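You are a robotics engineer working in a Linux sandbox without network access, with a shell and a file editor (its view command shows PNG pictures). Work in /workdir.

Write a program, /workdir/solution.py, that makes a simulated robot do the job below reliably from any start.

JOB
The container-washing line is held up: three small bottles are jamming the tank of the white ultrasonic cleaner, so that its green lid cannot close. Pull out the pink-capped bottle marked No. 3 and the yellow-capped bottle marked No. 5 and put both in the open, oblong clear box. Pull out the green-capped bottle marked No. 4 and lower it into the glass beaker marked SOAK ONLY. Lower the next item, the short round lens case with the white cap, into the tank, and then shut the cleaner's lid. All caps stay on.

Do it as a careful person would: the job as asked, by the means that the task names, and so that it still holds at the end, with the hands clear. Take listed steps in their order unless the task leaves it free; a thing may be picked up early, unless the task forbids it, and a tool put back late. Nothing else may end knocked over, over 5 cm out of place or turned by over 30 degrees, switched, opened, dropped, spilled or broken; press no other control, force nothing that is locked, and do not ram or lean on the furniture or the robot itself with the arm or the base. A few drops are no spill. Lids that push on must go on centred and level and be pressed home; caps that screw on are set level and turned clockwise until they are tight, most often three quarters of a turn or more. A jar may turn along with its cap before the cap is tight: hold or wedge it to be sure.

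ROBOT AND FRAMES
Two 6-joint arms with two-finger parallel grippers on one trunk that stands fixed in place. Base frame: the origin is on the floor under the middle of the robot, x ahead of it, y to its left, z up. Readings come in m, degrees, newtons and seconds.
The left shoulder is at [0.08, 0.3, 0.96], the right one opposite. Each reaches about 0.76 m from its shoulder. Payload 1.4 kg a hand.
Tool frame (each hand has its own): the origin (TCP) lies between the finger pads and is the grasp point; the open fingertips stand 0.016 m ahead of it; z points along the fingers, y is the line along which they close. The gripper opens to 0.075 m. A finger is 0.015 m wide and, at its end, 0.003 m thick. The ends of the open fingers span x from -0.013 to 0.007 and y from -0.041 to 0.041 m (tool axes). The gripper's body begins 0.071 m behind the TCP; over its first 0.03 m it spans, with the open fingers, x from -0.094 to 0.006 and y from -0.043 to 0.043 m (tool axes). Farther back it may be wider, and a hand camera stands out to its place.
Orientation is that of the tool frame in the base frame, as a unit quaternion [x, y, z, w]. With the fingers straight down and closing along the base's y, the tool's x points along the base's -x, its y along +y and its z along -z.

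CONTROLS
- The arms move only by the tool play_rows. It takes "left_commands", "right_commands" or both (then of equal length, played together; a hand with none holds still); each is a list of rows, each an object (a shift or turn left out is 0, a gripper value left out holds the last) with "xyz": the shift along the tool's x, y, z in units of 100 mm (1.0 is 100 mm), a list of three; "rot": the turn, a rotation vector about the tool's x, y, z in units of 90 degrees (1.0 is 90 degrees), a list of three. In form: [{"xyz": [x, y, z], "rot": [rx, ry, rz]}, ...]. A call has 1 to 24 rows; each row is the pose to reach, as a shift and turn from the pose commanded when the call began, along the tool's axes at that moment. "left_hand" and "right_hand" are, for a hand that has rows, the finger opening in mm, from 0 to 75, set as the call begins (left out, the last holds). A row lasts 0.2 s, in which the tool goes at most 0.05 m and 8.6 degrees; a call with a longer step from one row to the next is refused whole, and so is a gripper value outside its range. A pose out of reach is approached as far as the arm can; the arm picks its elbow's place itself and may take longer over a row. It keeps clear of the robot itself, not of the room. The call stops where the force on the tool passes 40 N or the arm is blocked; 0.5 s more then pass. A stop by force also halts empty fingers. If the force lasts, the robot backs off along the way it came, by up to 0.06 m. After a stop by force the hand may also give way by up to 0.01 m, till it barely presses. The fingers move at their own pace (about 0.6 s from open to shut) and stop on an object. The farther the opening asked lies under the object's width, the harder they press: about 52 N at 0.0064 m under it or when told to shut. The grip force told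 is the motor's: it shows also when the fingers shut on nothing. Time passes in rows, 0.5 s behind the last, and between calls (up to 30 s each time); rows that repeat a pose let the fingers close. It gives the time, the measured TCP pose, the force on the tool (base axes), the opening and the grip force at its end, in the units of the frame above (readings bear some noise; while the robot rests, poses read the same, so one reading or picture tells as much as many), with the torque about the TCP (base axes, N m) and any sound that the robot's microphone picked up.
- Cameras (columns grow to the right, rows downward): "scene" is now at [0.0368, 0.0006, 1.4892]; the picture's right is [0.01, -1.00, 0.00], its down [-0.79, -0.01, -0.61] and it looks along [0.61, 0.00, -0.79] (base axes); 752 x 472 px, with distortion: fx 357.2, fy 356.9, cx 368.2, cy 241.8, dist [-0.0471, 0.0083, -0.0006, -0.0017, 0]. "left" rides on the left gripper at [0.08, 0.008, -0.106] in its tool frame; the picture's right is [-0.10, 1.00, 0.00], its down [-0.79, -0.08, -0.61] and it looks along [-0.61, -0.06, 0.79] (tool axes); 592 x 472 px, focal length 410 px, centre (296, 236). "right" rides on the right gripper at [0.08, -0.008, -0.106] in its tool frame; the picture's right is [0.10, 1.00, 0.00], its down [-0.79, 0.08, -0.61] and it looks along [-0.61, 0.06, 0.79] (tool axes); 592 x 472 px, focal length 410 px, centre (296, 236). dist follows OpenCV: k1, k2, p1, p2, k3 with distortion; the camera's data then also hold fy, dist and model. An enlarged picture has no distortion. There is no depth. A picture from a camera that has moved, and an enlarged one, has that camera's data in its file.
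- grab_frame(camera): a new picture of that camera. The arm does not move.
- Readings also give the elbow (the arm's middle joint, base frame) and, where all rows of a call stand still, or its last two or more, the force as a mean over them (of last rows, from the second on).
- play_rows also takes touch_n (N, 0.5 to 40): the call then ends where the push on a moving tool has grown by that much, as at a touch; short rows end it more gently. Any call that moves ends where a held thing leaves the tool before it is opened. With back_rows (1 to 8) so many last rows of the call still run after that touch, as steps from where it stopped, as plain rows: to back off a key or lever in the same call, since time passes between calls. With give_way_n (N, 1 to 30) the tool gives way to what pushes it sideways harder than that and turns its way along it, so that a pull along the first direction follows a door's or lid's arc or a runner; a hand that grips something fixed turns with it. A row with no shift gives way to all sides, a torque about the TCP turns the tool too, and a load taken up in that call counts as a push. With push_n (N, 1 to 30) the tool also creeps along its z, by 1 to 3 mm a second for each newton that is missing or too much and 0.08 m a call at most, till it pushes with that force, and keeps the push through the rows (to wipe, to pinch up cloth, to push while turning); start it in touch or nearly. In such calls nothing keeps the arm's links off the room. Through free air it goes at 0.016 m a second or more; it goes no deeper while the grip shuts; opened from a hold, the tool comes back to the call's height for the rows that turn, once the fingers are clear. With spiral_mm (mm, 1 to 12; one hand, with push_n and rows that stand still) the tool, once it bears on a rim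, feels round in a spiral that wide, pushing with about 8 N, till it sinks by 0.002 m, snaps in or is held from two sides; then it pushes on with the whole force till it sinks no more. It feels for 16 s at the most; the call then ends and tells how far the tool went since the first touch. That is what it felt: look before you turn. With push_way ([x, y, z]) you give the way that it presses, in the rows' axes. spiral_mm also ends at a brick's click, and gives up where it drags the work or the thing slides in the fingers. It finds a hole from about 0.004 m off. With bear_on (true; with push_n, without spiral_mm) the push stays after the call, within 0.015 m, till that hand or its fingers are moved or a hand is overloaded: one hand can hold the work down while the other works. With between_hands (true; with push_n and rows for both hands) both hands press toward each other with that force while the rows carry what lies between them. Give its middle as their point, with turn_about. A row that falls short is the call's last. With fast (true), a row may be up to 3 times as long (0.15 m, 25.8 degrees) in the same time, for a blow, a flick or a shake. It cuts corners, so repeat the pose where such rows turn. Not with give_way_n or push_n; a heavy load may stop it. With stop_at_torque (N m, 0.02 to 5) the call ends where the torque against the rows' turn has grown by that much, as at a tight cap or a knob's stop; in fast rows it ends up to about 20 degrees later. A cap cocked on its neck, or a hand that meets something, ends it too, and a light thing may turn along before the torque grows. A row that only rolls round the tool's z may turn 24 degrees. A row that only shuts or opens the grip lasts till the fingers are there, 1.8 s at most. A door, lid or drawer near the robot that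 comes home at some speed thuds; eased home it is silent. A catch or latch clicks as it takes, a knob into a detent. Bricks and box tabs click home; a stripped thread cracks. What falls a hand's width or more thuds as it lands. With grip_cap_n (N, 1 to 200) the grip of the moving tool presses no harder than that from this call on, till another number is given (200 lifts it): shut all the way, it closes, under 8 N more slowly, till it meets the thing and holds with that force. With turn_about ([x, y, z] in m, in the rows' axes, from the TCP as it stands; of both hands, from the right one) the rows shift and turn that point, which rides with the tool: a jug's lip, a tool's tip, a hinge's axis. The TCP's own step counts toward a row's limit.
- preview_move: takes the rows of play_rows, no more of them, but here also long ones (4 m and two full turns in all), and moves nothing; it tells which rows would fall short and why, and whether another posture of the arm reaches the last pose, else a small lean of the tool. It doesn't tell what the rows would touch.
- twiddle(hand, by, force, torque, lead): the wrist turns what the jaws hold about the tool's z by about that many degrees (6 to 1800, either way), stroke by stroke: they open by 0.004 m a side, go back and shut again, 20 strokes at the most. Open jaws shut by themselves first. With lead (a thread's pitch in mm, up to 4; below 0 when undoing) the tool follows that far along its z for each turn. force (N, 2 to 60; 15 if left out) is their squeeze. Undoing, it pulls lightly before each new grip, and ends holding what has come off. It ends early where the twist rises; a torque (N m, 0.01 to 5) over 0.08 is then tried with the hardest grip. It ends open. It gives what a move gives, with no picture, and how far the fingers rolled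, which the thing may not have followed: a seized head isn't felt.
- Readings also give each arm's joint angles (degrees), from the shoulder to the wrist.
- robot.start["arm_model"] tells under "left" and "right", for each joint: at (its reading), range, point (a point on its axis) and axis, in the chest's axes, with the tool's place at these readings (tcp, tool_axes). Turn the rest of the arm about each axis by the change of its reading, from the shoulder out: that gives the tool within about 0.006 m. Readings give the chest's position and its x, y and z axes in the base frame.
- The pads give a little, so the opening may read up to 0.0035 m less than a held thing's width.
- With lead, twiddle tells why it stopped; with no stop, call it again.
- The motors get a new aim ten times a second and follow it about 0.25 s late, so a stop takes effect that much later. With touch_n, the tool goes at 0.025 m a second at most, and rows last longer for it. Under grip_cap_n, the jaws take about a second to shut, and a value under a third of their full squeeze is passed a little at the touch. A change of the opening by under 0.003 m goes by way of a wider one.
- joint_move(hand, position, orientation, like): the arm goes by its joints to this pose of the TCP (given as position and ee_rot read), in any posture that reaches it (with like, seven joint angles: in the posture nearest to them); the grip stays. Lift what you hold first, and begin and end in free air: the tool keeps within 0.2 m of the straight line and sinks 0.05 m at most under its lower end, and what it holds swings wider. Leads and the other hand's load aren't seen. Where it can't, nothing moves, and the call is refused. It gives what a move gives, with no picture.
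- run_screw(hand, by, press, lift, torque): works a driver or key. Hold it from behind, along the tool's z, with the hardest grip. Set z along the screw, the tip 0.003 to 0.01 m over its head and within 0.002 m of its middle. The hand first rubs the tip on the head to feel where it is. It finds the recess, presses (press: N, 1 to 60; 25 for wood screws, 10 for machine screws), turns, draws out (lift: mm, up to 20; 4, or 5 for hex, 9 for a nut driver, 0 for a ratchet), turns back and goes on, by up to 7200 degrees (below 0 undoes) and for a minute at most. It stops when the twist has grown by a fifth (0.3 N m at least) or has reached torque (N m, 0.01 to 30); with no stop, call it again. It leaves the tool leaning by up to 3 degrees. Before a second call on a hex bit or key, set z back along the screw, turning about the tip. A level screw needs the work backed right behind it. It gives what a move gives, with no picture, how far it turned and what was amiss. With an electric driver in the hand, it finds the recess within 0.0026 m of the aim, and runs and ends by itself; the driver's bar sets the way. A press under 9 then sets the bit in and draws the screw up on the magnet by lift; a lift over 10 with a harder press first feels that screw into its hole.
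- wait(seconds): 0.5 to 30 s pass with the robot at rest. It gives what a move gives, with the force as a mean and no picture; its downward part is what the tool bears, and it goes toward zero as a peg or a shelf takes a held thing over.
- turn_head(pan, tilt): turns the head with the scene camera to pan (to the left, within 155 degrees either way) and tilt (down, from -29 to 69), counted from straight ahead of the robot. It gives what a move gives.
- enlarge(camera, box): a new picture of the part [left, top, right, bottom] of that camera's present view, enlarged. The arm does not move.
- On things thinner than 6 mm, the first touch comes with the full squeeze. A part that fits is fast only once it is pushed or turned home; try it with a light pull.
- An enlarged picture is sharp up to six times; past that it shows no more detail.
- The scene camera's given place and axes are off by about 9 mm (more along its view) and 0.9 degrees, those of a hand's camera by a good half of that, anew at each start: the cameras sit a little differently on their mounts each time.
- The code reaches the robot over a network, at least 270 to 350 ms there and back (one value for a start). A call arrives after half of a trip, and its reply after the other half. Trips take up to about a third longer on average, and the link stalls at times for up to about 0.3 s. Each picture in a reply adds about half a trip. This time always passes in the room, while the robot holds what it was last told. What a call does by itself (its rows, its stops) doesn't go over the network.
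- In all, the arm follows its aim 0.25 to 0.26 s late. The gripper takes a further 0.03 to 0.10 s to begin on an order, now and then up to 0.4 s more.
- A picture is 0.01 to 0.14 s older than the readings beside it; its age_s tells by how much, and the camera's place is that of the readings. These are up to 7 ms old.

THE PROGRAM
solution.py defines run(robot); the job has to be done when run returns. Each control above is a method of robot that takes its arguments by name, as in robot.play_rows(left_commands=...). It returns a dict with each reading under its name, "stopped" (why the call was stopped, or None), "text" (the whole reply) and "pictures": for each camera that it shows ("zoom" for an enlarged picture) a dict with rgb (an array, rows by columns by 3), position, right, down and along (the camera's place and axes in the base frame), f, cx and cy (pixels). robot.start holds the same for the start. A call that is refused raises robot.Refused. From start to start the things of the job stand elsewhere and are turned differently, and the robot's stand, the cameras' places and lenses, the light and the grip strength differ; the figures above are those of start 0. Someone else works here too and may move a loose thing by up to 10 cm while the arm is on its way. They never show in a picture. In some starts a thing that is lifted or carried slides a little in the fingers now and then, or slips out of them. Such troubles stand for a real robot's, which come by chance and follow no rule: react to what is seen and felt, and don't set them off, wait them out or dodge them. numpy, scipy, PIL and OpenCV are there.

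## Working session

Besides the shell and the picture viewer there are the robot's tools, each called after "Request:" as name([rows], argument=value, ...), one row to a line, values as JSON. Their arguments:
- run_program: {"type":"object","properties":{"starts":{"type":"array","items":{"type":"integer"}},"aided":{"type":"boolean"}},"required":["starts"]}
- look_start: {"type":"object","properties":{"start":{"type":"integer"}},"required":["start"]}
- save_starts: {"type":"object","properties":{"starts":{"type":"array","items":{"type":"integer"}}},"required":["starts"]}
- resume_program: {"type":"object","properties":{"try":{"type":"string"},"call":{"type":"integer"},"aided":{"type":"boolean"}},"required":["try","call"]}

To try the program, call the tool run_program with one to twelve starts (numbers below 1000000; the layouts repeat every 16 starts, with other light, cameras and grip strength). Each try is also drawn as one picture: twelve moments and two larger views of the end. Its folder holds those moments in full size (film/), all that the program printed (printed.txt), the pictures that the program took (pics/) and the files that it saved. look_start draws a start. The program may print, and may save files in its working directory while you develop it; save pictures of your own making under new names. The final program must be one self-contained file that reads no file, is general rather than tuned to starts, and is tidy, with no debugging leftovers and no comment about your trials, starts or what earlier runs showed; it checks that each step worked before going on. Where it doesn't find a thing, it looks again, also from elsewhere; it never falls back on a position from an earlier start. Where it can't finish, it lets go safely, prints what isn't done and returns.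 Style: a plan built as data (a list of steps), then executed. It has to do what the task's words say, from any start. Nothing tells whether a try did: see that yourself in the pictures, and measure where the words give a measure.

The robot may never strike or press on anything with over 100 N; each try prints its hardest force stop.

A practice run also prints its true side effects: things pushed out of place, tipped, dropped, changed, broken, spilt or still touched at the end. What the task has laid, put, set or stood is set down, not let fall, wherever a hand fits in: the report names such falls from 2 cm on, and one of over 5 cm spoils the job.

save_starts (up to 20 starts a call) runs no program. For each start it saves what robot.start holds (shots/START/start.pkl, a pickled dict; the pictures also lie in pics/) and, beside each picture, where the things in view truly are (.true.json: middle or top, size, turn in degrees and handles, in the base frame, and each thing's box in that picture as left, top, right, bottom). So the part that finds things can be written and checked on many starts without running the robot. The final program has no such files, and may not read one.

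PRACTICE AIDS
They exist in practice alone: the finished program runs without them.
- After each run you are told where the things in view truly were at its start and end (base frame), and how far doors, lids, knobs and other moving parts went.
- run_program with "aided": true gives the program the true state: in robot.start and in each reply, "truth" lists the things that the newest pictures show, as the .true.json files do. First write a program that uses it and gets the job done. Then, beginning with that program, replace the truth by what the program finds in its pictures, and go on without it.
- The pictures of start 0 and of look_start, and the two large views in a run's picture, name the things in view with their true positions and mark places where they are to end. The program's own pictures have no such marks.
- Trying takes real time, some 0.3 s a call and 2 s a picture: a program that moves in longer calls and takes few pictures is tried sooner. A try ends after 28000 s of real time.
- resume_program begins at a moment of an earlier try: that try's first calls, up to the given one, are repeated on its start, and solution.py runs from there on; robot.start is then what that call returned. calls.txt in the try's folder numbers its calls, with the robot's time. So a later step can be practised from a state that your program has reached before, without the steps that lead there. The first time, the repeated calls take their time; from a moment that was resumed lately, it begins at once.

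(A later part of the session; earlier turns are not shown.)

```bash
cd /workdir && ls && wc -l src/* && cat dev/build.sh && ls runs | tail -5
```

```text
dev
old
pics
runs
shots
solution.py
src
start0
  108 src/p1_geometry.py
  206 src/p2_vision.py
  184 src/p3_things.py
  279 src/p4_arm.py
  237 src/p5_scene.py
  494 src/p6_job.py
 1508 total
#!/bin/sh
cd /workdir; cat src/p[0-9]*.py > solution.py
[ "$1" = final ] || cat dev/debug.py >> solution.py
[ "$1" = faults ] && { echo "$2" >> solution.py; cat dev/faults.py >> solution.py; }
python3 -c "import solution"; wc -l solution.py
024_start215
025_start208
025_start210
025_start211
025_start215
```

```bash
cd /workdir && cat src/p1* src/p2*
```

```text
"""Clears three bottles out of an ultrasonic cleaner, loads a lens case and shuts the lid.

The head's camera finds the things by fitting their outlines to its pictures. The arms are soft and
their readings are off, so each hand's camera tells where that hand really is before it takes hold.
The plan at the end of the file lists the steps; each is tried till its own check passes.
"""
import itertools
from collections import namedtuple

import cv2
import numpy as np
from scipy.spatial.transform import Rotation

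UP = np.array([0.0, 0.0, 1.0])


class Trouble(Exception):
    """A step did not work out; the text says what was seen or felt."""


# ---------------------------------------------------------------- geometry

def rotation(vector):
    return Rotation.from_rotvec(vector).as_matrix()


def rotation_vector(matrix):
    return Rotation.from_matrix(matrix).as_rotvec()


def length(vectors):
    return np.linalg.norm(vectors, axis=-1)


def dot(first, second):
    return np.sum(first * second, axis=-1)


def unit(vectors):
    return vectors / length(vectors)[..., None]


def heading(yaw):
    return np.array([np.cos(yaw), np.sin(yaw), 0.0])


def aim(yaw, pitch):
    """Tool axes that close level; pitch 0 has the fingers down, a right angle has them level."""
    along = np.sin(pitch) * heading(yaw) - np.cos(pitch) * UP
    closing = heading(yaw + np.pi / 2)
    return np.column_stack([np.cross(closing, along), closing, along])


def turn_onto(start, goal):
    """The shortest turn that takes one direction to another."""
    axis = np.cross(start, goal)
    return rotation(axis * np.arctan2(length(axis), start @ goal) / max(length(axis), 1e-9))


def turns_about(axis):
    """Turns all the way round an axis."""
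    return rotation(np.outer(np.radians(np.arange(0, 360, 8)), axis))


def carried(points, position, axes):
    """Where points of a frame lie when it has a pose, or each of many poses."""
    return points @ np.swapaxes(axes, -1, -2) + position[..., None, :]


def placed(points, position, yaw=0.0):
    return points @ rotation(yaw * UP).T + position


def oval(half_x, half_y, height, power=2.0, count=48):
    """A level ring of points: an ellipse, or a squarer outline with a higher power."""
    angles = np.linspace(0, 2 * np.pi, count, endpoint=False)
    x, y = np.cos(angles), np.sin(angles)
    reach = (np.abs(x) ** power + np.abs(y) ** power) ** (-1 / power)
    return np.column_stack([half_x * reach * x, half_y * reach * y, np.full(count, height)])


def rounded(half_x, half_y, corner, height):
    """A level ring of points round a rectangle with rounded corners."""
    angles = np.linspace(0, 2 * np.pi, 40, endpoint=False) + np.pi / 40
    x, y = np.cos(angles), np.sin(angles)
    return np.column_stack([np.sign(x) * (half_x - corner) + corner * x,
                            np.sign(y) * (half_y - corner) + corner * y, np.full(40, height)])


def lathe(*profile):
    """The points of a round body, given as pairs of radius and height."""
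    return np.vstack([oval(radius, radius, height, count=32) for radius, height in profile])


def block(xs, ys, zs):
    return np.array(list(itertools.product(xs, ys, zs)))


def between(start, goal, share):
    """The pose that lies a share of the way from one pose to another."""
    return (start[0] + share * (goal[0] - start[0]),
            start[1] @ rotation(share * rotation_vector(start[1].T @ goal[1])))


def distance(start, goal):
    """How far apart two poses are, with a turn counted as a shift at arm's length."""
    return max(length(goal[0] - start[0]), 0.45 * length(rotation_vector(start[1].T @ goal[1])))


# ---------------------------------------------------------------- vision

# Colours as log(red / green) and log(blue / green), counted from the picture's white.
COLOURS = {"pink": (0.53, 0.24), "yellow": (0.2, -1.33), "green": (-0.64, -0.5),
           "teal": (-0.27, 0.0), "red": (1.1, -0.12)}
FAINT = 0.015  # the relative step in brightness that counts as half an edge

Fit = namedtuple("Fit", "values quality")
Outline = namedtuple("Outline", "mix normals kinds")


def best(fits):
    return max(fits, key=lambda fit: fit.quality, default=Fit(None, 0.0))


class View:
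    """A picture and the camera that took it, with the search for modelled outlines in it.

    A shape is a function from a few values to a list of convex parts, front to back. Each part
    is its points and the kind of its edge: a colour, "dark" (darker than what is round it),
    "line" (a thin dark line), "plain" (any contrast) or None (it only hides what is behind).
    """

    def __init__(self, picture, position, axes, screens=()):
        self.position, self.axes = position, axes
        self.focal = picture["f"]
        self.centre = np.array([picture["cx"], picture["cy"]]) - 0.5
        self.rgb = cv2.GaussianBlur(picture["rgb"].astype(np.float32), (0, 0), 0.8) + 4
        self.grey = self.rgb.mean(axis=2)
        self.size = np.array(self.grey.shape[::-1])
        chroma = np.log(self.rgb[..., ::2] / self.rgb[..., 1:2])
        self.chroma = chroma - np.median(chroma[self.grey >= np.percentile(self.grey, 75)], axis=0)
        self.masks = {}
        self.hidden = np.zeros(self.grey.shape, np.uint8)
        for points in screens:
            self.cover(self.hidden, points)

    def project(self, points):
        local = (points - self.position) @ self.axes
        return self.centre + self.focal * local[..., :2] / np.maximum(local[..., 2:], 0.01)

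    def ray(self, pixel):
        return self.axes @ np.append((pixel - self.centre) / self.focal, 1.0)

    def shadow(self, points, height):
        """The outline that a convex body hides on a level."""
        cast = self.position + (points - self.position) * (height - self.position[2]) / (points - self.position)[:, 2:]
        return cast[cv2.convexHull(cast[:, :2].astype(np.float32), returnPoints=False).ravel()]

    def on_level(self, pixel, height):
        ray = self.ray(pixel)
        return self.position + ray * (height - self.position[2]) / ray[2]

    @staticmethod
    def sample(image, pixels):
        return cv2.remap(image, pixels.astype(np.float32), None, cv2.INTER_LINEAR,
                         borderMode=cv2.BORDER_REPLICATE)

    def cover(self, image, points):
        corners = cv2.convexHull(np.clip(self.project(points), -4000, 4000).astype(np.int32))
        cv2.fillConvexPoly(image, corners, 1)
        cv2.polylines(image, [corners], True, 1, 5)

    def mask(self, colour):
        if colour not in self.masks:
            a, b = np.array(COLOURS[colour]) / np.dot(COLOURS[colour], COLOURS[colour])
            along, across = self.chroma @ [a, b], self.chroma @ [-b, a]
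            width = 0.6 if colour == "teal" else 0.3
            self.masks[colour] = ((along > 0.55) & (np.abs(across) < width * along)
                                  & (self.grey > 12)).astype(np.float32)
        return self.masks[colour]

    def blobs(self, colour, least):
        """The middle and area of each patch of a colour with at least so many pixels."""
        mask = cv2.morphologyEx(self.mask(colour).astype(np.uint8), cv2.MORPH_OPEN, np.ones((3, 3)))
        _, _, stats, middles = cv2.connectedComponentsWithStats(mask)
        return [(middle, area) for middle, area in zip(middles[1:], stats[1:, 4]) if area >= least]

    def outline(self, parts):
        """Samples the visible outline of the parts, each sample as a mix of two of their points."""
        total = sum(len(points) for points, _ in parts)
        hidden = self.hidden.copy()
        mixes, normals, kinds, first = [np.zeros((0, total))], [np.zeros((0, 2))], [], 0
        for points, kind in parts:
            pixels = self.project(points)
            hull = cv2.convexHull(pixels.astype(np.float32), returnPoints=False).ravel()
            if kind:
                sides = pixels[np.roll(hull, -1)] - pixels[hull]
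                ends = np.cumsum(length(sides))
                stations = np.linspace(0, ends[-1], int(min(ends[-1] / 2.5, 200)), endpoint=False)
                side = np.searchsorted(ends, stations, side="right")
                rest = (ends[side] - stations) / length(sides[side])
                mix = np.zeros((len(side), total))
                mix[np.arange(len(side)), first + hull[side]] = rest
                mix[np.arange(len(side)), first + np.roll(hull, -1)[side]] = 1 - rest
                at = np.round(mix[:, first:first + len(points)] @ pixels).astype(int)
                seen = np.all((at > 3) & (at < self.size - 4), axis=1)
                seen[seen] = hidden[at[seen, 1], at[seen, 0]] == 0
                mixes.append(mix[seen])
                normals.append(unit(sides[side][seen]) @ [[0, -1], [1, 0]])
                kinds += [kind] * int(seen.sum())
            self.cover(hidden, points)
            first += len(points)
        return Outline(np.vstack(mixes), np.vstack(normals), np.array(kinds))

    def edge_strength(self, kind, across):
        """How much an edge of a kind shows at each pixel of lines that cross it outward."""
        def shifted(profile, by):
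            return np.roll(profile, -by, axis=1)

        rgb = self.sample(self.rgb, across)
        rgb = rgb / rgb.mean(axis=(1, 2), keepdims=True)
        step = shifted(rgb, 1) - shifted(rgb, -1)
        if kind == "dark":
            return step.mean(axis=2)
        if kind == "plain":
            return np.abs(step.mean(axis=2))
        if kind == "line":
            grey = rgb.mean(axis=2)
            return np.minimum(shifted(grey, 4), shifted(grey, -4)) - grey - 0.08
        mask = self.sample(self.mask(kind), across)
        return length(step) * (shifted(mask, -3) - shifted(mask, 3))

    def edges(self, pixels, outline, reach):
        """For each outline sample, how far out the nearest fitting edge lies and how clear it is."""
        offsets = np.arange(-reach - 5, reach + 6)
        across = pixels[:, None] + offsets[:, None] * outline.normals[:, None]
        strength = np.zeros(across.shape[:2])
        for kind in set(outline.kinds):
            strength[outline.kinds == kind] = self.edge_strength(kind, across[outline.kinds == kind])
        strength = np.maximum(strength, 0)
        before, here, after = strength[:, 4:-6], strength[:, 5:-5], strength[:, 6:-4]
        offsets, across = offsets[5:-5], across[:, 5:-5]
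        tangents = (outline.normals @ [[0, 1], [-1, 0]])[:, None]
        askew = np.log(self.sample(self.grey, across + tangents) / self.sample(self.grey, across - tangents))
        clear = here ** 2 / (here ** 2 + FAINT ** 2 + 6 * askew ** 2) * ((here >= before) & (here >= after))
        merit = clear * here ** 0.25 * np.exp(-0.5 * (offsets / reach) ** 2)
        peak = np.arange(len(pixels)), merit.argmax(axis=1)
        fine = 0.5 * (after - before)[peak] / np.maximum((2 * here - before - after)[peak], 1e-6)
        return offsets[peak[1]] + np.clip(fine, -0.5, 0.5), clear[peak]

    def fit(self, shape, guess, spread, reaches=(8, 5, 3, 2)):
        """Adjusts a shape's values, known to within spread, till its outline lies on edges."""
        def pixels_at(values):
            return outline.mix @ self.project(np.vstack([points for points, _ in shape(values)]))

        guess, spread = np.array(guess, float), np.array(spread, float)
        values, quality = guess, 0.0
        for reach in reaches:
            outline = self.outline(shape(values))
            if len(outline.kinds) < 12:
                return Fit(guess, 0.0)
            pixels = pixels_at(values)
            shift, clear = self.edges(pixels, outline, reach)
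            slopes = np.column_stack([((pixels_at(values + 0.01 * change) - pixels) * outline.normals).sum(axis=1)
                                      for change in np.diag(spread)]) / 0.01
            step = np.zeros(len(values))
            for tolerance in np.geomspace(reach, max(0.7, reach / 5), 6):
                weighted = slopes.T * 0.3 * clear / (1 + ((shift - slopes @ step) / tolerance) ** 2) ** 2
                step = np.linalg.solve(weighted @ slopes + np.eye(len(values)),
                                       weighted @ shift + (guess - values) / spread)
            values = values + step * spread
            quality = float(np.mean(clear * (np.abs(shift - slopes @ step) < 1.3)))
        return Fit(values, quality)

    def register(self, shape, guess, spread, pivot, sway, reaches):
        """Like fit, but the camera may be off as well: by a shift and a turn about a pivot.

        The first six values of the result are that shift and turn; sway is how large they may be.
        """
        def swayed(values):
            turn = rotation(values[3:6])
            return [((points - pivot - values[:3]) @ turn + pivot, kind) for points, kind in shape(values[6:])]

        return self.fit(swayed, guess, np.append(sway, spread), reaches)

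    def matches(self, rings, middle, half):
        """Places for some rings of points on one level, within half of a middle, the likeliest first: x, y and which ring."""
        cell, radius = 0.001, max(length(ring[:, :2]).max() for ring in rings)
        xs, ys = (np.arange(m - h - radius, m + h + radius, cell) for m, h in zip(middle, half))
        grid = np.dstack([*np.meshgrid(xs, ys), np.full((len(ys), len(xs)), rings[0][0, 2])])
        flat = np.log(self.sample(self.grey, self.project(grid)))
        dx, dy = cv2.Sobel(flat, -1, 1, 0) / 4, cv2.Sobel(flat, -1, 0, 1) / 4
        power = dx * dx + dy * dy + FAINT ** 2
        fields = [cv2.GaussianBlur(field / power, (0, 0), 1.0) for field in (dx * dx - dy * dy, 2 * dx * dy)]
        margin, scores = int(radius / cell) + 1, []
        for ring in rings:
            corners = ring[:, :2] / cell + margin
            stencil = np.zeros((2, 2 * margin + 1, 2 * margin + 1), np.float32)
            for start, end in zip(corners, np.roll(corners, -1, axis=0)):
                double = 2 * np.arctan2(*(end - start)[::-1])
                for layer, value in zip(stencil, (-np.cos(double), -np.sin(double))):
                    cv2.line(layer, np.round(start).astype(int), np.round(end).astype(int), float(value))
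            scores.append(sum(cv2.filter2D(field, -1, layer) for field, layer in zip(fields, stencil)))
        scores = np.array(scores)[:, margin:-margin, margin:-margin]
        top = scores.max(axis=0)
        for _ in range(60):
            row, column = np.unravel_index(top.argmax(), top.shape)
            yield xs[column + margin], ys[row + margin], scores[:, row, column].argmax()
            cv2.circle(top, (int(column), int(row)), 5, -1e9, -1)

    def places(self, ring, yaws, middle, half):
        """The likeliest places (x, y, yaw) of a level ring of points."""
        matches = self.matches([placed(ring, 0, yaw) for yaw in yaws], middle, half)
        return [(x, y, yaws[which]) for x, y, which in itertools.islice(matches, 6)]
```

```bash
cd /workdir && cat src/p3* src/p4*
```

```text
# ---------------------------------------------------------------- the things of the job

TABLE = 0.80  # the height of the sideboard's top

# A place to hold an item: its height on the axis, the width there, how far ahead of the TCP it is
# held, and how much worse it is than the firmest one.
Grip = namedtuple("Grip", "height width ahead cost")


class Thing:
    """A rigid thing: how it looks, the room it takes, and where it was last seen.

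    The room it takes is a prism round a core rectangle. Its position is the middle of its foot.
    """

    def __init__(self, name, parts, radius, height, core=(0.0, 0.0)):
        self.name, self.parts, self.radius, self.height, self.core = name, parts, radius, height, core
        self.position, self.axes = None, np.eye(3)

    @property
    def yaw(self):
        return np.arctan2(self.axes[1, 0], self.axes[0, 0])

    def stand(self, x, y, yaw, level=TABLE):
        self.position, self.axes = np.array([x, y, level]), rotation(yaw * UP)

    def look(self, position, axes):
        return [(carried(points, position, axes), kind) for points, kind in self.parts]

    def standing(self, values, level=TABLE):
        return self.look(np.array([values[0], values[1], level]), rotation(values[2] * UP))

    def around(self, points):
        """How far points lie beside the core, and how far above the foot."""
        local = (points - self.position) @ self.axes
        return length(np.maximum(np.abs(local[..., :2]) - self.core, 0)), local[..., 2]

    def gap(self, points):
        beside, above = self.around(points)
        return np.maximum(beside - self.radius, np.maximum(above - self.height, -above))


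class Item(Thing):
    """A small round thing to be carried. Its first part is its cap; tilts are those that it may fall to."""

    def __init__(self, name, parts, radius, height, grips, tilts, colour=None):
        super().__init__(name, parts, radius, height)
        self.grips, self.tilts, self.colour = grips, np.radians(tilts), colour
        self.cap_middle = (parts[0][0][:, 2].min() + height) / 2
        self.points = np.vstack([points for points, _ in parts])
        self.misses = []  # the poses of the tool in which taking it has failed

    @property
    def upright(self):
        return self.axes[2, 2] > 0.97

    @property
    def middle(self):
        return self.point(self.height / 2)

    def point(self, height):
        return self.position + height * self.axes[:, 2]

    def resting(self, values, level):
        """Its position and axes on a level, from the x and y of its cap, its heading and its tilt."""
        axes = rotation(values[2] * UP) @ rotation([0, values[3], 0])
        return np.append(values[:2] - self.cap_middle * axes[:2, 2], level - (self.points @ axes[2]).min()), axes


class Vessel(Thing):
    """An open thing; hollow is its inner radius round the core. Its first part is the rim."""

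    def __init__(self, name, parts, radius, height, hollow, floor, core=(0.0, 0.0)):
        super().__init__(name, parts, radius, height, core)
        self.hollow, self.floor = hollow, floor
        self.missed_at = np.zeros(3)  # where it last failed to show under a hand

    def gap(self, points):
        beside, above = self.around(points)
        return np.maximum(super().gap(points), np.minimum(self.hollow - beside, above - self.floor))

    def holds(self, point):
        beside, above = self.around(point)
        return beside < self.hollow and above < self.height

    def spots(self):
        """Places on the floor for an item to stand."""
        if self.core[0] == self.core[1]:
            places = np.vstack([np.zeros(3), oval(0.007, 0.007, 0, count=12)])
        else:
            places = np.outer(np.linspace(-0.032, 0.032, 9), np.eye(3)[np.argmax(self.core)])
        return carried(places + self.floor * UP, self.position, self.axes)

    def postures(self, item):
        """Where an item's axis may point when it is set down, and at what cost; a squat one stands on either end."""
        return [(UP, 0.0), (-UP, 0.0)] if item.height < 3 * item.radius else [(UP, 0.0)]


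class Table(Vessel):
    """The free places on the sideboard, where an item can be put down to be taken anew."""

    def __init__(self, places):
        super().__init__("sideboard", [], 0.0, 0.02, hollow=0.0, floor=0.0)
        self.places, self.position = places, places.mean(axis=0)

    def spots(self):
        return self.places

    def postures(self, item):
        return [*super().postures(item), (heading(np.pi / 2), 1.0), (heading(-np.pi / 2), 1.0)]


class Cleaner(Vessel):
    """The ultrasonic cleaner, its x pointing to its back, with a lid that turns about a hinge there."""

    HINGE = np.array([0.068, 0.0, 0.122])
    OPENING = oval(0.0479, 0.0815, 0.1176, 4.6)
    PANEL = block([-0.0718, -0.0662], [-0.0605, 0.0605], [0.032, 0.0885])
    LID = np.vstack([oval(0.0632, 0.1076, -0.0021, 4.6), oval(0.0616, 0.106, 0.0039, 4.6)]) - [0.0678, 0, 0]
    TAB = block([-0.1464, -0.125], [-0.0218, 0.0218], [0.0002, 0.0027])
    TAB_WIDTH = 0.0436

    def __init__(self):
        super().__init__("cleaner", [], 0.054, 0.118, hollow=0.03, floor=0.062, core=(0.018, 0.0515))
        self.lid = np.pi / 2

    def on_lid(self, points, angle):
        return points @ rotation([0, angle, 0]).T + self.HINGE

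    def look(self, position, axes, lid=None):
        angle = self.lid if lid is None else lid
        parts = [(self.on_lid(self.LID, angle), "teal"), (self.on_lid(self.TAB, angle), "teal"),
                 (self.OPENING, "dark"), (self.PANEL, "teal")]
        return [(carried(points, position, axes), kind) for points, kind in parts]

    def seen_from(self, viewpoint):
        """Its parts, but for the opening or the panel where they face away from a viewpoint."""
        x, _, z = (viewpoint - self.position) @ self.axes
        return list(itertools.compress(self.look(self.position, self.axes), [True, True, z > self.height, x < -0.09]))

    def with_lid(self, values):
        return self.look(np.array([values[0], values[1], TABLE]), rotation(values[2] * UP), values[3])

    def near_walls(self, viewpoint):
        """The walls that hide some of the tank from a viewpoint."""
        x, y, _ = (viewpoint - self.position) @ self.axes
        walls = [block(np.sign(x) * np.array([0.048, 0.07]), [-0.1, 0.1], [0, self.height])] * int(abs(x) > 0.07)
        walls += [block([-0.07, 0.07], np.sign(y) * np.array([0.082, 0.1]), [0, self.height])] * int(abs(y) > 0.1)
        return [(carried(wall, self.position, self.axes), None) for wall in walls]

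    def pinch_point(self, angle):
        return self.axes @ self.on_lid(np.array([-0.141, 0.0, 0.0015]), angle) + self.position

    def gap(self, points):
        local = ((points - self.position) @ self.axes - self.HINGE) @ rotation([0, self.lid, 0])
        to_lid = (np.abs(local - [-0.073, 0, 0]) - [0.073, 0.108, 0.004]).max(axis=-1)
        return np.minimum(super().gap(points), to_lid)


def bottle(colour):
    cap = lathe((0.0127, 0.0621), (0.0127, 0.0835), (0.0117, 0.0845))
    body = lathe((0.0145, 0.0), (0.017, 0.003), (0.017, 0.051), (0.015, 0.056), (0.011, 0.06))
    grips = [Grip(0.076, 0.0254, 0.0, 0.0), Grip(0.0775, 0.0254, 0.006, 0.1), Grip(0.0815, 0.0254, 0.006, 0.25),
             Grip(0.035, 0.034, 0.004, 0.6)]
    return Item(f"{colour}-capped bottle", [(cap, colour), (body, "plain")], 0.017, 0.0845, grips, [30, 45, 60, 90], colour)


def lens_case():
    cap = lathe((0.0187, 0.027), (0.0187, 0.038), (0.0177, 0.039))
    body = lathe((0.0152, 0.0), (0.0162, 0.002), (0.0162, 0.027))
    grips = [Grip(0.034, 0.0368, 0.0, 0.0), Grip(0.033, 0.0368, 0.005, 0.15), Grip(0.008, 0.0324, 0.003, 0.4)]
    return Item("lens case", [(cap, "plain"), (body, "plain")], 0.019, 0.039, grips, [85, 180])


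def clear_box():
    rim = rounded(0.0811, 0.0453, 0.0263, 0.0605)
    body = np.vstack([rounded(0.0747, 0.0387, 0.02, 0.058), rounded(0.0707, 0.0352, 0.0184, 0.002)])
    return Vessel("clear box", [(rim, "plain"), (body, "dark")], 0.027, 0.061, 0.017, 0.004, core=(0.055, 0.019))


def beaker():
    return Vessel("beaker", [(oval(0.0347, 0.0347, 0.094), "line")], 0.037, 0.095, 0.0325, 0.004)


# ---------------------------------------------------------------- the robot

FAST, SLOW = 0.028, 0.008  # the longest step of a row
FULL_STRETCH = 0.507  # from shoulder to wrist, with the elbow still a little bent
SLACK = np.radians([0.2, 0.87, 0.7, 0.55, 0.12, 0.0])  # how far friction keeps each joint behind its aim
SAG = np.radians([0.0, 0.0, 0.35, -0.2, 0.0, 0.0])  # a first guess of how far each joint hangs off its aim
LEVER = np.array([0.55, 0.55, 0.42, 0.24, 0.2, 1.0])  # how far the tool goes for a radian of each joint

# A finger's corners in the tool frame, y counted from its pad: the tip, then the root.
FINGER_TIP = np.array([[0.007, 0, 0.016], [0.007, 0.0022, 0.016], [-0.0053, 0, 0.016], [-0.0053, 0.0022, 0.016],
                       [0.007, 0.007, -0.011], [0.007, 0, -0.011], [-0.0264, 0, -0.011]])
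FINGER_ROOT = np.vstack([FINGER_TIP[4:], [[0.007, 0.024, -0.052], [0.007, 0, -0.07], [-0.06, 0, -0.055]]])
PALM = block([-0.094, -0.044, 0.006], [-0.045, 0, 0.045], [-0.071, -0.1, -0.15])
STALK = block([0.02, 0.04, 0.06, 0.078, 0.1], [-0.02, 0.02], [-0.104, -0.132])


def fingers(part, opening):
    return [(part + [0, opening / 2, 0]) * [1, side, 1] for side in (-1, 1)]


def hand_points(opening):
    """Points all over the hand, in the tool frame."""
    edges = [np.linspace(start, end, 6) for start, end in
             ((FINGER_TIP[0], FINGER_ROOT[4]), (FINGER_TIP[1], FINGER_TIP[4]),
              (FINGER_TIP[4], FINGER_ROOT[3]), (FINGER_TIP[2], FINGER_ROOT[5]))]
    return np.vstack([*fingers(np.vstack(edges), opening), PALM, STALK])


class Link:
    """The robot, with its latest readings."""

    def __init__(self, robot):
        self.robot, self.readings = robot, dict(robot.start)

    def call(self, control, **arguments):
        try:
            reply = getattr(self.robot, control)(**arguments)
        except self.robot.Refused as refusal:
            raise Trouble(f"{control} was refused: {refusal}") from refusal
        self.readings.update(reply)
        return reply


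def camera_of(picture):
    return np.array(picture["position"]), np.column_stack([picture["right"], picture["down"], picture["along"]])


class Chain:
    """An arm's kinematics."""

    def __init__(self, model, chest):
        self.joints = [index for index, (low, high) in enumerate(model["range"]) if high > low]
        self.rest = np.radians(model["at"])[self.joints]
        self.limits = np.radians(model["range"])[self.joints].T
        self.points = np.array(model["point"])[self.joints] + chest
        self.axes = unit(np.array(model["axis"])[self.joints])
        self.tool = np.array(model["tcp"]) + chest, Rotation.from_matrix(np.transpose(model["tool_axes"])).as_matrix()

    def forward(self, angles):
        """The tool's position and axes, and a point on each joint's axis with that axis."""
        turn, shift, points, axes = np.eye(3), np.zeros(3), [], []
        for point, axis, step in zip(self.points, self.axes, rotation(self.axes * (angles - self.rest)[:, None])):
            points.append(turn @ point + shift)
            axes.append(turn @ axis)
            turn, shift = turn @ step, turn @ (point - step @ point) + shift
        return turn @ self.tool[0] + shift, turn @ self.tool[1], np.array(points), np.array(axes)

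    def solve(self, position, axes, angles):
        """The joint angles for a pose, near the given ones, or None."""
        for _ in range(50):
            now, now_axes, points, joint_axes = self.forward(angles)
            error = np.append(position - now, 0.3 * rotation_vector(axes @ now_axes.T))
            if length(error) < 1e-4:
                return angles
            slopes = np.vstack([np.cross(joint_axes, now - points).T, 0.3 * joint_axes.T])
            step = slopes.T @ np.linalg.solve(slopes @ slopes.T + 1e-5 * np.eye(6), error)
            angles = np.clip(angles + step * min(1, 0.4 / np.abs(step).max()), *self.limits)
        return None

    def outward(self, position):
        return unit((position - self.points[0]) * [1, 1, 0])

    def posture(self, position, axes):
        """For poses: how far the wrist is from the shoulder, and how far it bends, turns aside and rolls."""
        wrist = position + axes @ [-0.0444, 0, -0.166]
        outward = self.outward(wrist)
        lateral = np.cross(UP, outward)
        aside = dot(axes[..., 2], lateral)
        along = unit(axes[..., 2] - aside[..., None] * lateral)
        normal = np.cross(lateral, along)
        span = wrist - 0.074 * along - np.append(self.points[0, :2], self.points[1, 2]) - 0.02 * outward
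        forearm = np.arcsin(unit(span)[..., 2]) - np.arccos(np.minimum(length(span) / 0.516, 1))
        bend = forearm - np.arctan2(along[..., 2], dot(along, outward)) - np.radians(13)
        roll = np.arctan2(dot(axes[..., 1], normal), dot(axes[..., 0], normal))
        return length(span), bend, np.arcsin(np.clip(aside, -1, 1)), roll


class Arm:
    """An arm with its gripper and camera.

    Its poses are in the frame of the scene: offset and twist, learnt from the hand's pictures,
    lead from the motors' readings to where the tool really is.
    """

    def __init__(self, link, side):
        self.link, self.side = link, side
        self.chain = Chain(link.readings["arm_model"][side], np.array(link.readings["chest position"]))
        self.offset, self.twist, self.sighted = np.zeros(3), np.eye(3), False
        self.aimed, self.sag = self.angles(), SAG.copy()
        self.mount = None  # the camera's position and axes in the tool frame
        self.load = None  # the held item
        self.hold = None  # its position and axes in the tool frame
        self.grip = None  # where it is held

    @property
    def width(self):
        return self.link.readings[f"{self.side}_width"]

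    def reading(self):
        return (np.array(self.link.readings[f"{self.side}_position"]),
                Rotation.from_quat(self.link.readings[f"{self.side}_ee_rot"]).as_matrix())

    def angles(self):
        rough = np.radians(self.link.readings[f"{self.side}_joint angles"])[self.chain.joints]
        exact = self.chain.solve(*self.reading(), rough)
        return rough if exact is None else exact

    def pose(self):
        position, axes = self.reading()
        return position + self.offset, axes @ self.twist

    def as_read(self, position, axes):
        return position - self.offset, axes @ self.twist.T

    def bearing(self, position):
        outward = self.chain.outward(position)
        return np.arctan2(outward[1], outward[0])

    def stretch(self, position, axes):
        return self.chain.posture(*self.as_read(position, axes))[0]

    def strain(self, position, axes):
        """How awkward poses are for the wrist; endless where the arm cannot take them."""
        stretch, bend, aside, roll = self.chain.posture(*self.as_read(position, axes))
        possible = ((0.15 < stretch) & (stretch < FULL_STRETCH - 0.003)
                    & (np.abs(bend) < 1.4) & (np.abs(aside) < 1.2) & (np.abs(roll) < 1.92))
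        return np.where(possible, 0.08 * (aside ** 2 + roll ** 2), np.inf)

    def within_reach(self, position, axes):
        """These axes, with the fingers raised as far as it takes to reach the position."""
        across = np.cross(self.chain.outward(position), UP)
        for raised in np.radians(np.arange(0, 60, 0.25)):
            stretch, bend, _, _ = self.chain.posture(*self.as_read(position, rotation(raised * across) @ axes))
            if stretch < FULL_STRETCH and bend < 1.47:
                return rotation(raised * across) @ axes
        raise Trouble(f"the {self.side} arm does not reach {np.round(position, 2)}")

    def points(self):
        """Points all over the hand and what it holds, in the tool frame."""
        hand = hand_points(self.width)
        return hand if self.load is None else np.vstack([hand, carried(self.load.points, *self.hold)])

    def joint_path(self, way, pace):
        """Joint angles for each row of a way through poses, easing in and out."""
        poses = [self.pose(), *way]
        marks = np.cumsum([0] + [distance(*pair) + 1e-9 for pair in itertools.pairwise(poses)])
        count = int(np.ceil(marks[-1] / pace * np.pi / 2))
        path = [self.angles()]
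        for mark in marks[-1] * (1 - np.cos(np.pi * np.arange(1, count + 1) / count)) / 2:
            leg = min(np.searchsorted(marks, mark), len(way)) - 1
            position, axes = between(poses[leg], poses[leg + 1], (mark - marks[leg]) / (marks[leg + 1] - marks[leg]))
            path.append(self.chain.solve(*self.as_read(position, self.within_reach(position, axes)), path[-1]))
            if path[-1] is None:
                raise Trouble(f"the {self.side} arm cannot take the pose at {np.round(position, 2)}")
        return path

    def go(self, position, axes, pace=SLOW, via=()):
        """Moves to a pose by way of others; each joint is aimed ahead by the slack that friction gives it."""
        path = self.joint_path([*via, (position, axes)], pace)
        at, sense, aims = path[0], np.zeros(6), [self.aimed]
        for angles in path[1:]:
            moving = np.abs(angles - at) * LEVER > 0.0006
            sense, at = np.where(moving, np.sign(angles - at), sense), np.where(moving, angles, at)
            ahead = np.where(moving, angles + sense * SLACK - self.sag, aims[-1])
            step = distance(self.chain.forward(aims[-1]), self.chain.forward(ahead))
            aims += list(np.linspace(aims[-1], ahead, int(step / 0.045) + 2)[1:])
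        aims.append(aims[-1])
        for first in range(1, len(aims), 24):
            self.play(aims[first:first + 24])
        short = length(self.pose()[0] - position)
        if short > 0.025:
            raise Trouble(f"something is in the {self.side} hand's way")
        if short < 0.012:
            swung = np.abs(path[-1] - path[max(0, len(path) - 8)]) > np.radians(0.5)
            self.sag += 0.25 * swung * (self.angles() - self.aimed + sense * SLACK - self.sag)

    def play(self, aims):
        start, start_axes = self.chain.forward(self.aimed)[:2]
        rows = [{"xyz": (10 * (position - start) @ start_axes).tolist(),
                 "rot": (rotation_vector(start_axes.T @ axes) / (np.pi / 2)).tolist()}
                for position, axes, _, _ in map(self.chain.forward, aims)]
        stopped = self.link.call("play_rows", **{f"{self.side}_commands": rows})["stopped"]
        self.aimed = self.angles() if stopped else aims[-1]
        if stopped:
            raise Trouble(f"the {self.side} arm was stopped: {stopped}")
        if self.load and not self.is_holding():
            raise Trouble(f"the {self.load.name} has slipped out")

    def home_in(self, position, axes, within, back, via=()):
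        """Moves till the tool is about that near to a pose; short corrections overshoot, so it takes new runs from a way back."""
        goal = position
        for allowed in within * np.linspace(1, 2, 6):
            self.go(goal, axes, via=via)
            error = position - self.pose()[0]
            if length(error) < allowed:
                return
            if length(goal - self.pose()[0]) > 0.01:  # something is in the way
                break
            goal, via = goal + 0.6 * error, ()
            self.go(goal + 0.03 * back, axes, 2 * SLOW)
        raise Trouble(f"the {self.side} hand stays {1000 * length(error):.0f} mm from its goal")

    def settle_aim(self):
        """After a stop it is not known where the motors aim, so they are told in absolute terms."""
        position, axes = self.chain.forward(self.aimed)[:2]
        self.link.call("joint_move", hand=self.side, position=position.tolist(),
                       orientation=Rotation.from_matrix(axes).as_quat().tolist(),
                       like=self.link.readings[f"{self.side}_joint angles"])

    def is_holding(self):
        return self.width > 0.015

    def set_fingers(self, opening, force=200):
        self.link.call("play_rows", grip_cap_n=force, **{f"{self.side}_commands": [{"xyz": [0, 0, 0]}] * 6,
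                                                         f"{self.side}_hand": round(1000 * opening, 1)})

    def calibrate(self, picture):
        """Finds how the camera sits on the hand from where the fingertips show; True if they do."""
        (position, axes), (camera, camera_axes) = self.reading(), camera_of(picture)
        view = View(picture, (camera - position) @ axes, axes.T @ camera_axes)
        tips = [(points, "dark") for points in fingers(FINGER_TIP, self.width)]
        fit = best(view.register(lambda _: tips, [0, side, 0, 0, 0, 0], [], np.zeros(3), [0.01] * 3 + [0.007] * 3,
                                 (30, 20, 12, 6, 3, 2)) for side in (-0.006, 0, 0.006))
        turn = rotation(fit.values[3:])
        self.mount = turn @ view.position + fit.values[:3], turn @ view.axes
        return fit.quality > 0.45

    def picture(self):
        return self.link.call("grab_frame", camera=self.side)["pictures"][self.side]

    def view(self):
        picture = self.picture()
        position, axes = self.pose()
        screens = [*fingers(FINGER_TIP, self.width), *fingers(FINGER_ROOT, self.width), PALM[PALM[:, 2] > -0.11]]
        return View(picture, position + axes @ self.mount[0], axes @ self.mount[1],
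                    [carried(points, position, axes) for points in screens])

    def may_be_off_by(self, change):
        """Whether a shift and turn of the tool is as small as the readings' errors are."""
        return (length(change[:3]) < (0.018 if self.sighted else 0.035) and length(self.offset + change[:3]) < 0.04
                and length(change[3:6]) < 0.18)

    def correct(self, change):
        """Takes over that the tool lies elsewhere than believed, by a shift and a turn about its point."""
        axes = self.pose()[1]
        self.offset = self.offset + change[:3]
        self.twist = self.twist @ axes.T @ rotation(change[3:6]) @ axes

    def take_up(self, item, grip, item_axes):
        """Takes down how the item is held, once the fingers have brought it to these axes."""
        position, axes = self.pose()
        foot = item.point(grip.height) - grip.height * item_axes[:, 2]
        self.load, self.grip, self.hold = item, grip, ((foot - position) @ axes, axes.T @ item_axes)

    def load_pose(self):
        position, axes = self.pose()
        return position + axes @ self.hold[0], axes @ self.hold[1]
```

```bash
cd /workdir && cat src/p5*
```

```text
# ---------------------------------------------------------------- what is where

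HEAD_POSES = [(0, 52), (12, 46), (-12, 57)]  # pan and tilt: the usual one, then others to look again from
SIDEBOARD = (-0.24, 0.1)  # the stretch of x that is searched, counted from the cleaner
ROOM = 0.02  # a gap under this counts as crowded
TOUCH = 2.5  # the cost of no gap at all


class Scene:
    """Finds the things with the head's camera and knows how much room they leave."""

    def __init__(self, link, arms):
        self.link, self.arms = link, arms
        self.cleaner = Cleaner()
        self.things = {"cleaner": self.cleaner, "box": clear_box(), "beaker": beaker(), "case": lens_case(),
                       "pink": bottle("pink"), "yellow": bottle("yellow"), "green": bottle("green"),
                       "timer": Thing("timer", [], 0.034, 0.062)}
        self.shift, self.turn = np.zeros(3), np.eye(3)  # what is wrong with the camera's given pose
        self.head, self.wide = None, None

    def turn_head(self, head):
        if head != self.head:
            self.link.call("turn_head", pan=head[0], tilt=head[1])
            self.head = head
        picture = self.link.call("grab_frame", camera="scene")["pictures"]["scene"]
        self.wide = View(picture, *camera_of(picture))

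    def view(self, point, width=0.6):
        """An enlarged picture of so wide a stretch round a point."""
        wide = self.wide
        half = wide.size / wide.size[0] * wide.focal * width / 2 / ((point - wide.position) @ wide.axes[:, 2])
        middle = np.clip(wide.project(point), half, wide.size - half)
        box = [int(round(edge)) for edge in (*(middle - half), *(middle + half))]
        picture = self.link.call("enlarge", camera="scene", box=box)["pictures"]["zoom"]
        position, axes = camera_of(picture)
        return View(picture, position + self.shift, self.turn @ axes, self.screens())

    def screens(self):
        """The parts of the robot that may hide things."""
        parts = []
        for arm in self.arms:
            position, axes = arm.pose()
            hand = [np.vstack(fingers(np.vstack([FINGER_TIP, FINGER_ROOT]), arm.width)), PALM, STALK]
            parts += [carried(points, position, axes) for points in hand]
            joints = arm.chain.forward(arm.angles())[2] + arm.offset
            parts += [(joints[index:index + 2, None] + block(*[[-0.035, 0.035]] * 3)).reshape(-1, 3) for index in (2, 3)]
        return parts

    def seen(self, *but):
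        """The things that have been found and are not in a hand."""
        held = [arm.load for arm in self.arms]
        return [thing for thing in self.things.values()
                if thing.position is not None and thing not in held and thing not in but]

    def vessel_at(self, point):
        return next((thing for thing in self.seen() if isinstance(thing, Vessel) and thing.holds(point)), None)

    def ground(self, point):
        """The height of what lies under a point."""
        under = np.append(point[:2], TABLE + 0.01)
        vessel = self.vessel_at(under)
        return TABLE + (vessel.floor if vessel else self.cleaner.height if self.cleaner.gap(under) < 0 else 0.0)

    def gaps(self, points, *but):
        """How near a set of points, or each of many, comes to each thing and to the table."""
        return np.array([thing.gap(points).min(axis=-1) for thing in self.seen(*but)] + [points[..., 2].min(axis=-1) - TABLE])

    def crowding(self, points, *but):
        """Zero where points keep their distance from the things, TOUCH for each that they touch, endless inside one."""
        gaps = self.gaps(points, *but)
        along_wall = ((points[..., 0] - self.cleaner.position[0] > 0.04) & (points[..., 2] > TABLE + 0.2)).any(axis=-1)
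        return np.sum(np.where(gaps < -0.001, np.inf, TOUCH * np.maximum(1 - gaps / ROOM, 0) ** 3), axis=0) + 0.1 * along_wall

    def tiles(self, thing):
        """The middles of the stretches to search: where a thing was last, then all along the table."""
        along = [self.cleaner.position + [-0.05, side, 0] for side in (0, 0.33, -0.3)]
        return along if thing.position is None else [thing.position, *along]

    def find(self, thing):
        """Looks for a thing and takes down where it is; True if it was found."""
        if thing is self.cleaner:
            return self.find_cleaner()
        if isinstance(thing, Vessel):
            return self.is_still_there(thing) or self.find_vessel(thing)
        return self.find_item(thing)

    def calibrate(self):
        """Finds the cleaner, and from its known size how high and how level the camera really is."""
        patches = self.wide.blobs("teal", 200)
        if not patches:
            return False
        lid = self.wide.on_level(max(patches, key=lambda patch: patch[1])[0], TABLE + 0.19)
        middle = lid - [0.066, 0, 0.08]
        view = self.view(middle)
        places = view.places(Cleaner.OPENING + TABLE * UP, np.radians(np.arange(-36, 37, 6)), middle[:2], (0.06, 0.06))
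        fit = best(view.register(self.cleaner.with_lid, [0] * 6 + [*place, np.pi / 2], [0.1, 0.1, 0.3, 0.3],
                                 view.position, [0.01] * 6, (20, 12, 8, 5, 3, 2)) for place in places)
        if fit.quality < 0.5:
            return False
        self.shift, self.turn = self.shift + fit.values[:3], rotation(fit.values[3:6]) @ self.turn
        self.cleaner.stand(*fit.values[6:9])
        self.cleaner.lid = fit.values[9]
        return True

    def find_cleaner(self):
        cleaner = self.cleaner
        view = self.view(cleaner.position + 0.13 * UP)

        def fitted(places):
            return best(view.fit(cleaner.with_lid, [*place, lid], [0.01, 0.01, 0.05, 0.2], (20, 12, 6, 3, 2))
                        for place in places for lid in np.radians([0, 15, 35, 55, 75, 88, 103]))

        fit = fitted([(*cleaner.position[:2], cleaner.yaw)])
        if fit.quality < 0.6:
            yaws = cleaner.yaw + np.radians(np.arange(-36, 37, 6))
            fit = best([fit, fitted(view.places(Cleaner.OPENING + TABLE * UP, yaws, cleaner.position[:2], (0.12, 0.12)))])
        if fit.quality < 0.45:
            return False
        cleaner.stand(*fit.values[:3])
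        cleaner.lid = fit.values[3]
        return True

    def is_still_there(self, vessel):
        if vessel.position is None:
            return False
        view = self.view(vessel.position + 0.05 * UP, 0.5)
        fit = view.fit(vessel.standing, [*vessel.position[:2], vessel.yaw], [0.003, 0.003, 0.03], (4, 3, 2))
        if fit.quality < 0.5:
            return False
        vessel.stand(*fit.values)
        return True

    def find_vessel(self, vessel):
        rim = vessel.parts[0][0] + TABLE * UP
        yaws = np.radians(np.arange(0, 180, 4)) if any(vessel.core) else [0.0]
        fits = []
        for middle in self.tiles(vessel):
            view = self.view(middle + 0.05 * UP)
            fits += [view.fit(vessel.standing, place, [0.01, 0.01, 0.1], (5, 3, 2))
                     for place in view.places(rim, yaws, middle[:2], (0.19, 0.2)) if self.can_stand(vessel, place)]
            if best(fits).quality > 0.6:
                break
        if best(fits).quality < 0.45:
            return False
        vessel.stand(*best(fits).values)
        return True

    def on_sideboard(self, point):
        return SIDEBOARD[0] < point[0] - self.cleaner.position[0] < SIDEBOARD[1]

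    def can_stand(self, vessel, place):
        rim = vessel.standing(place)[0][0]
        return self.on_sideboard(place) and self.cleaner.around(rim)[0].min() > self.cleaner.radius - 0.012

    def find_item(self, item, looks=None):
        """Looks for an item, standing or fallen, in the head's tiles or in the given pairs of view and middle."""
        fits = []
        for view, middle in looks or ((self.view(middle + 0.04 * UP), middle) for middle in self.tiles(item)):
            if item.upright:
                standing = best(self.item_fits(item, view, middle, [0.0], cap_alone=True))
                if standing.quality > 0.6 and (item.position is None or length(standing.values[0] - item.position) < 0.025):
                    fits = [standing]
                    break
            fits += self.item_fits(item, view, middle, [0.0, *item.tilts])
            if best(fits).quality > 0.65:
                break
        if best(fits).quality < 0.45:
            return False
        item.position, item.axes = best(fits).values
        return True

    def item_fits(self, item, view, middle, tilts, cap_alone=False):
        """Fits of an item that rests at one of these tilts on the table, in the tank or on the cleaner."""
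        for level, tilt in itertools.product(TABLE + np.array([0, self.cleaner.floor, self.cleaner.height]), tilts):
            in_tank = level == TABLE + self.cleaner.floor
            walls = self.cleaner.near_walls(view.position) if in_tank else []
            count = 1 if cap_alone and (item.colour or in_tank) else len(item.parts)
            free = 1.0 if np.sin(tilt) > 0.1 else 1e-4
            guesses = (guess for guess in self.cap_places(item, view, middle, level, tilt)
                       if self.can_rest(item, *item.resting(guess, level), slack=0.015))
            for guess in itertools.islice(guesses, None if item.colour else 8):
                order = 1 if item.resting(guess, level)[1][:, 2] @ view.axes[:, 2] < 0 else -1
                fit = view.fit(lambda values: walls + item.look(*item.resting(values, level))[:count][::order],
                               guess, [0.01, 0.01, 0.3 * free, 0.15 * free], (8, 5, 3, 2))
                position, axes = item.resting(fit.values, level)
                if self.can_rest(item, position, axes, slack=0.006):
                    ground = self.ground(position + item.height / 2 * axes[:, 2])
                    yield Fit(item.resting(fit.values, max(level, ground)), fit.quality)

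    @staticmethod
    def cap_places(item, view, middle, level, tilt):
        """Guesses for the values of an item that rests on a level at a tilt."""
        yaws = np.radians(np.arange(0, 360, 15)) if np.sin(tilt) > 0.1 else [0.0]
        position, axes = item.resting([0, 0, 0, tilt], level)
        height = (position + item.cap_middle * axes[:, 2])[2]
        if item.colour:
            places = [(view.on_level(pixel, height), area) for pixel, area in view.blobs(item.colour, 100)]
            return [(*place[:2], yaw, tilt) for place, area in places for yaw in yaws
                    if area * (length(place - view.position) / view.focal) ** 2 < 0.0012]
        face = item.points if tilt else oval(item.radius, item.radius, item.height)
        rings = [view.shadow(carried(face, *item.resting([*middle[:2], yaw, tilt], level)), height) - middle * [1, 1, 0]
                 for yaw in yaws]
        return ((x, y, yaws[which], tilt) for x, y, which in view.matches(rings, middle[:2], (0.19, 0.2)))

    def can_rest(self, item, position, axes, slack):
        """Whether an item in this pose has something under it, leans on something if it must, and is in nothing."""
        points = carried(item.points, position, axes)
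        lowest = points[points[:, 2].argmin()]
        core = position + np.outer(np.linspace(0.2, 0.8, 4) * item.height, axes[:, 2])
        nearest = self.gaps(points[points[:, 2] > lowest[2] + 0.02], item)[:-1].min()
        return (self.on_sideboard(core[1])
                and abs(self.ground(core[core[:, 2].argmin()]) - lowest[2]) < 0.01
                and self.gaps(core, item)[:-1].min() > 0.012 - slack
                and (nearest < 2 * slack or not 0.2 < axes[2, 2] < 0.97))

    def free_table(self):
        """The places before and beside the cleaner where the head's camera sees nothing but the table."""
        places = []
        patch = block(*[np.linspace(-0.05, 0.05, 26)] * 2, [0]).reshape(26, 26, 3)
        for middle in self.tiles(Thing("", [], 0, 0)):
            view = self.view(middle)
            for place in middle + block([-0.09, -0.07, -0.05], np.linspace(-0.14, 0.14, 11), [0]):
                pixels = view.project(place + patch)
                shades = np.log(view.sample(view.grey, pixels))
                if length(np.dstack(np.gradient(shades))).max() < 0.035 and not view.sample(view.hidden, pixels).any():
                    places.append(place)
        return Table(np.array(places)) if places else None

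    def note_timer(self):
        """The red kitchen timer is tall enough to be in the way of the hand's camera."""
        timer = self.things["timer"]
        for pixel, _ in self.wide.blobs("red", 150):
            x, y, _ = self.wide.position + self.shift + self.turn @ (self.wide.on_level(pixel, TABLE + 0.055) - self.wide.position)
            if abs(x - self.cleaner.position[0]) < 0.25 and abs(y - self.cleaner.position[1]) < 0.55:
                timer.stand(x, y, 0.0)
```

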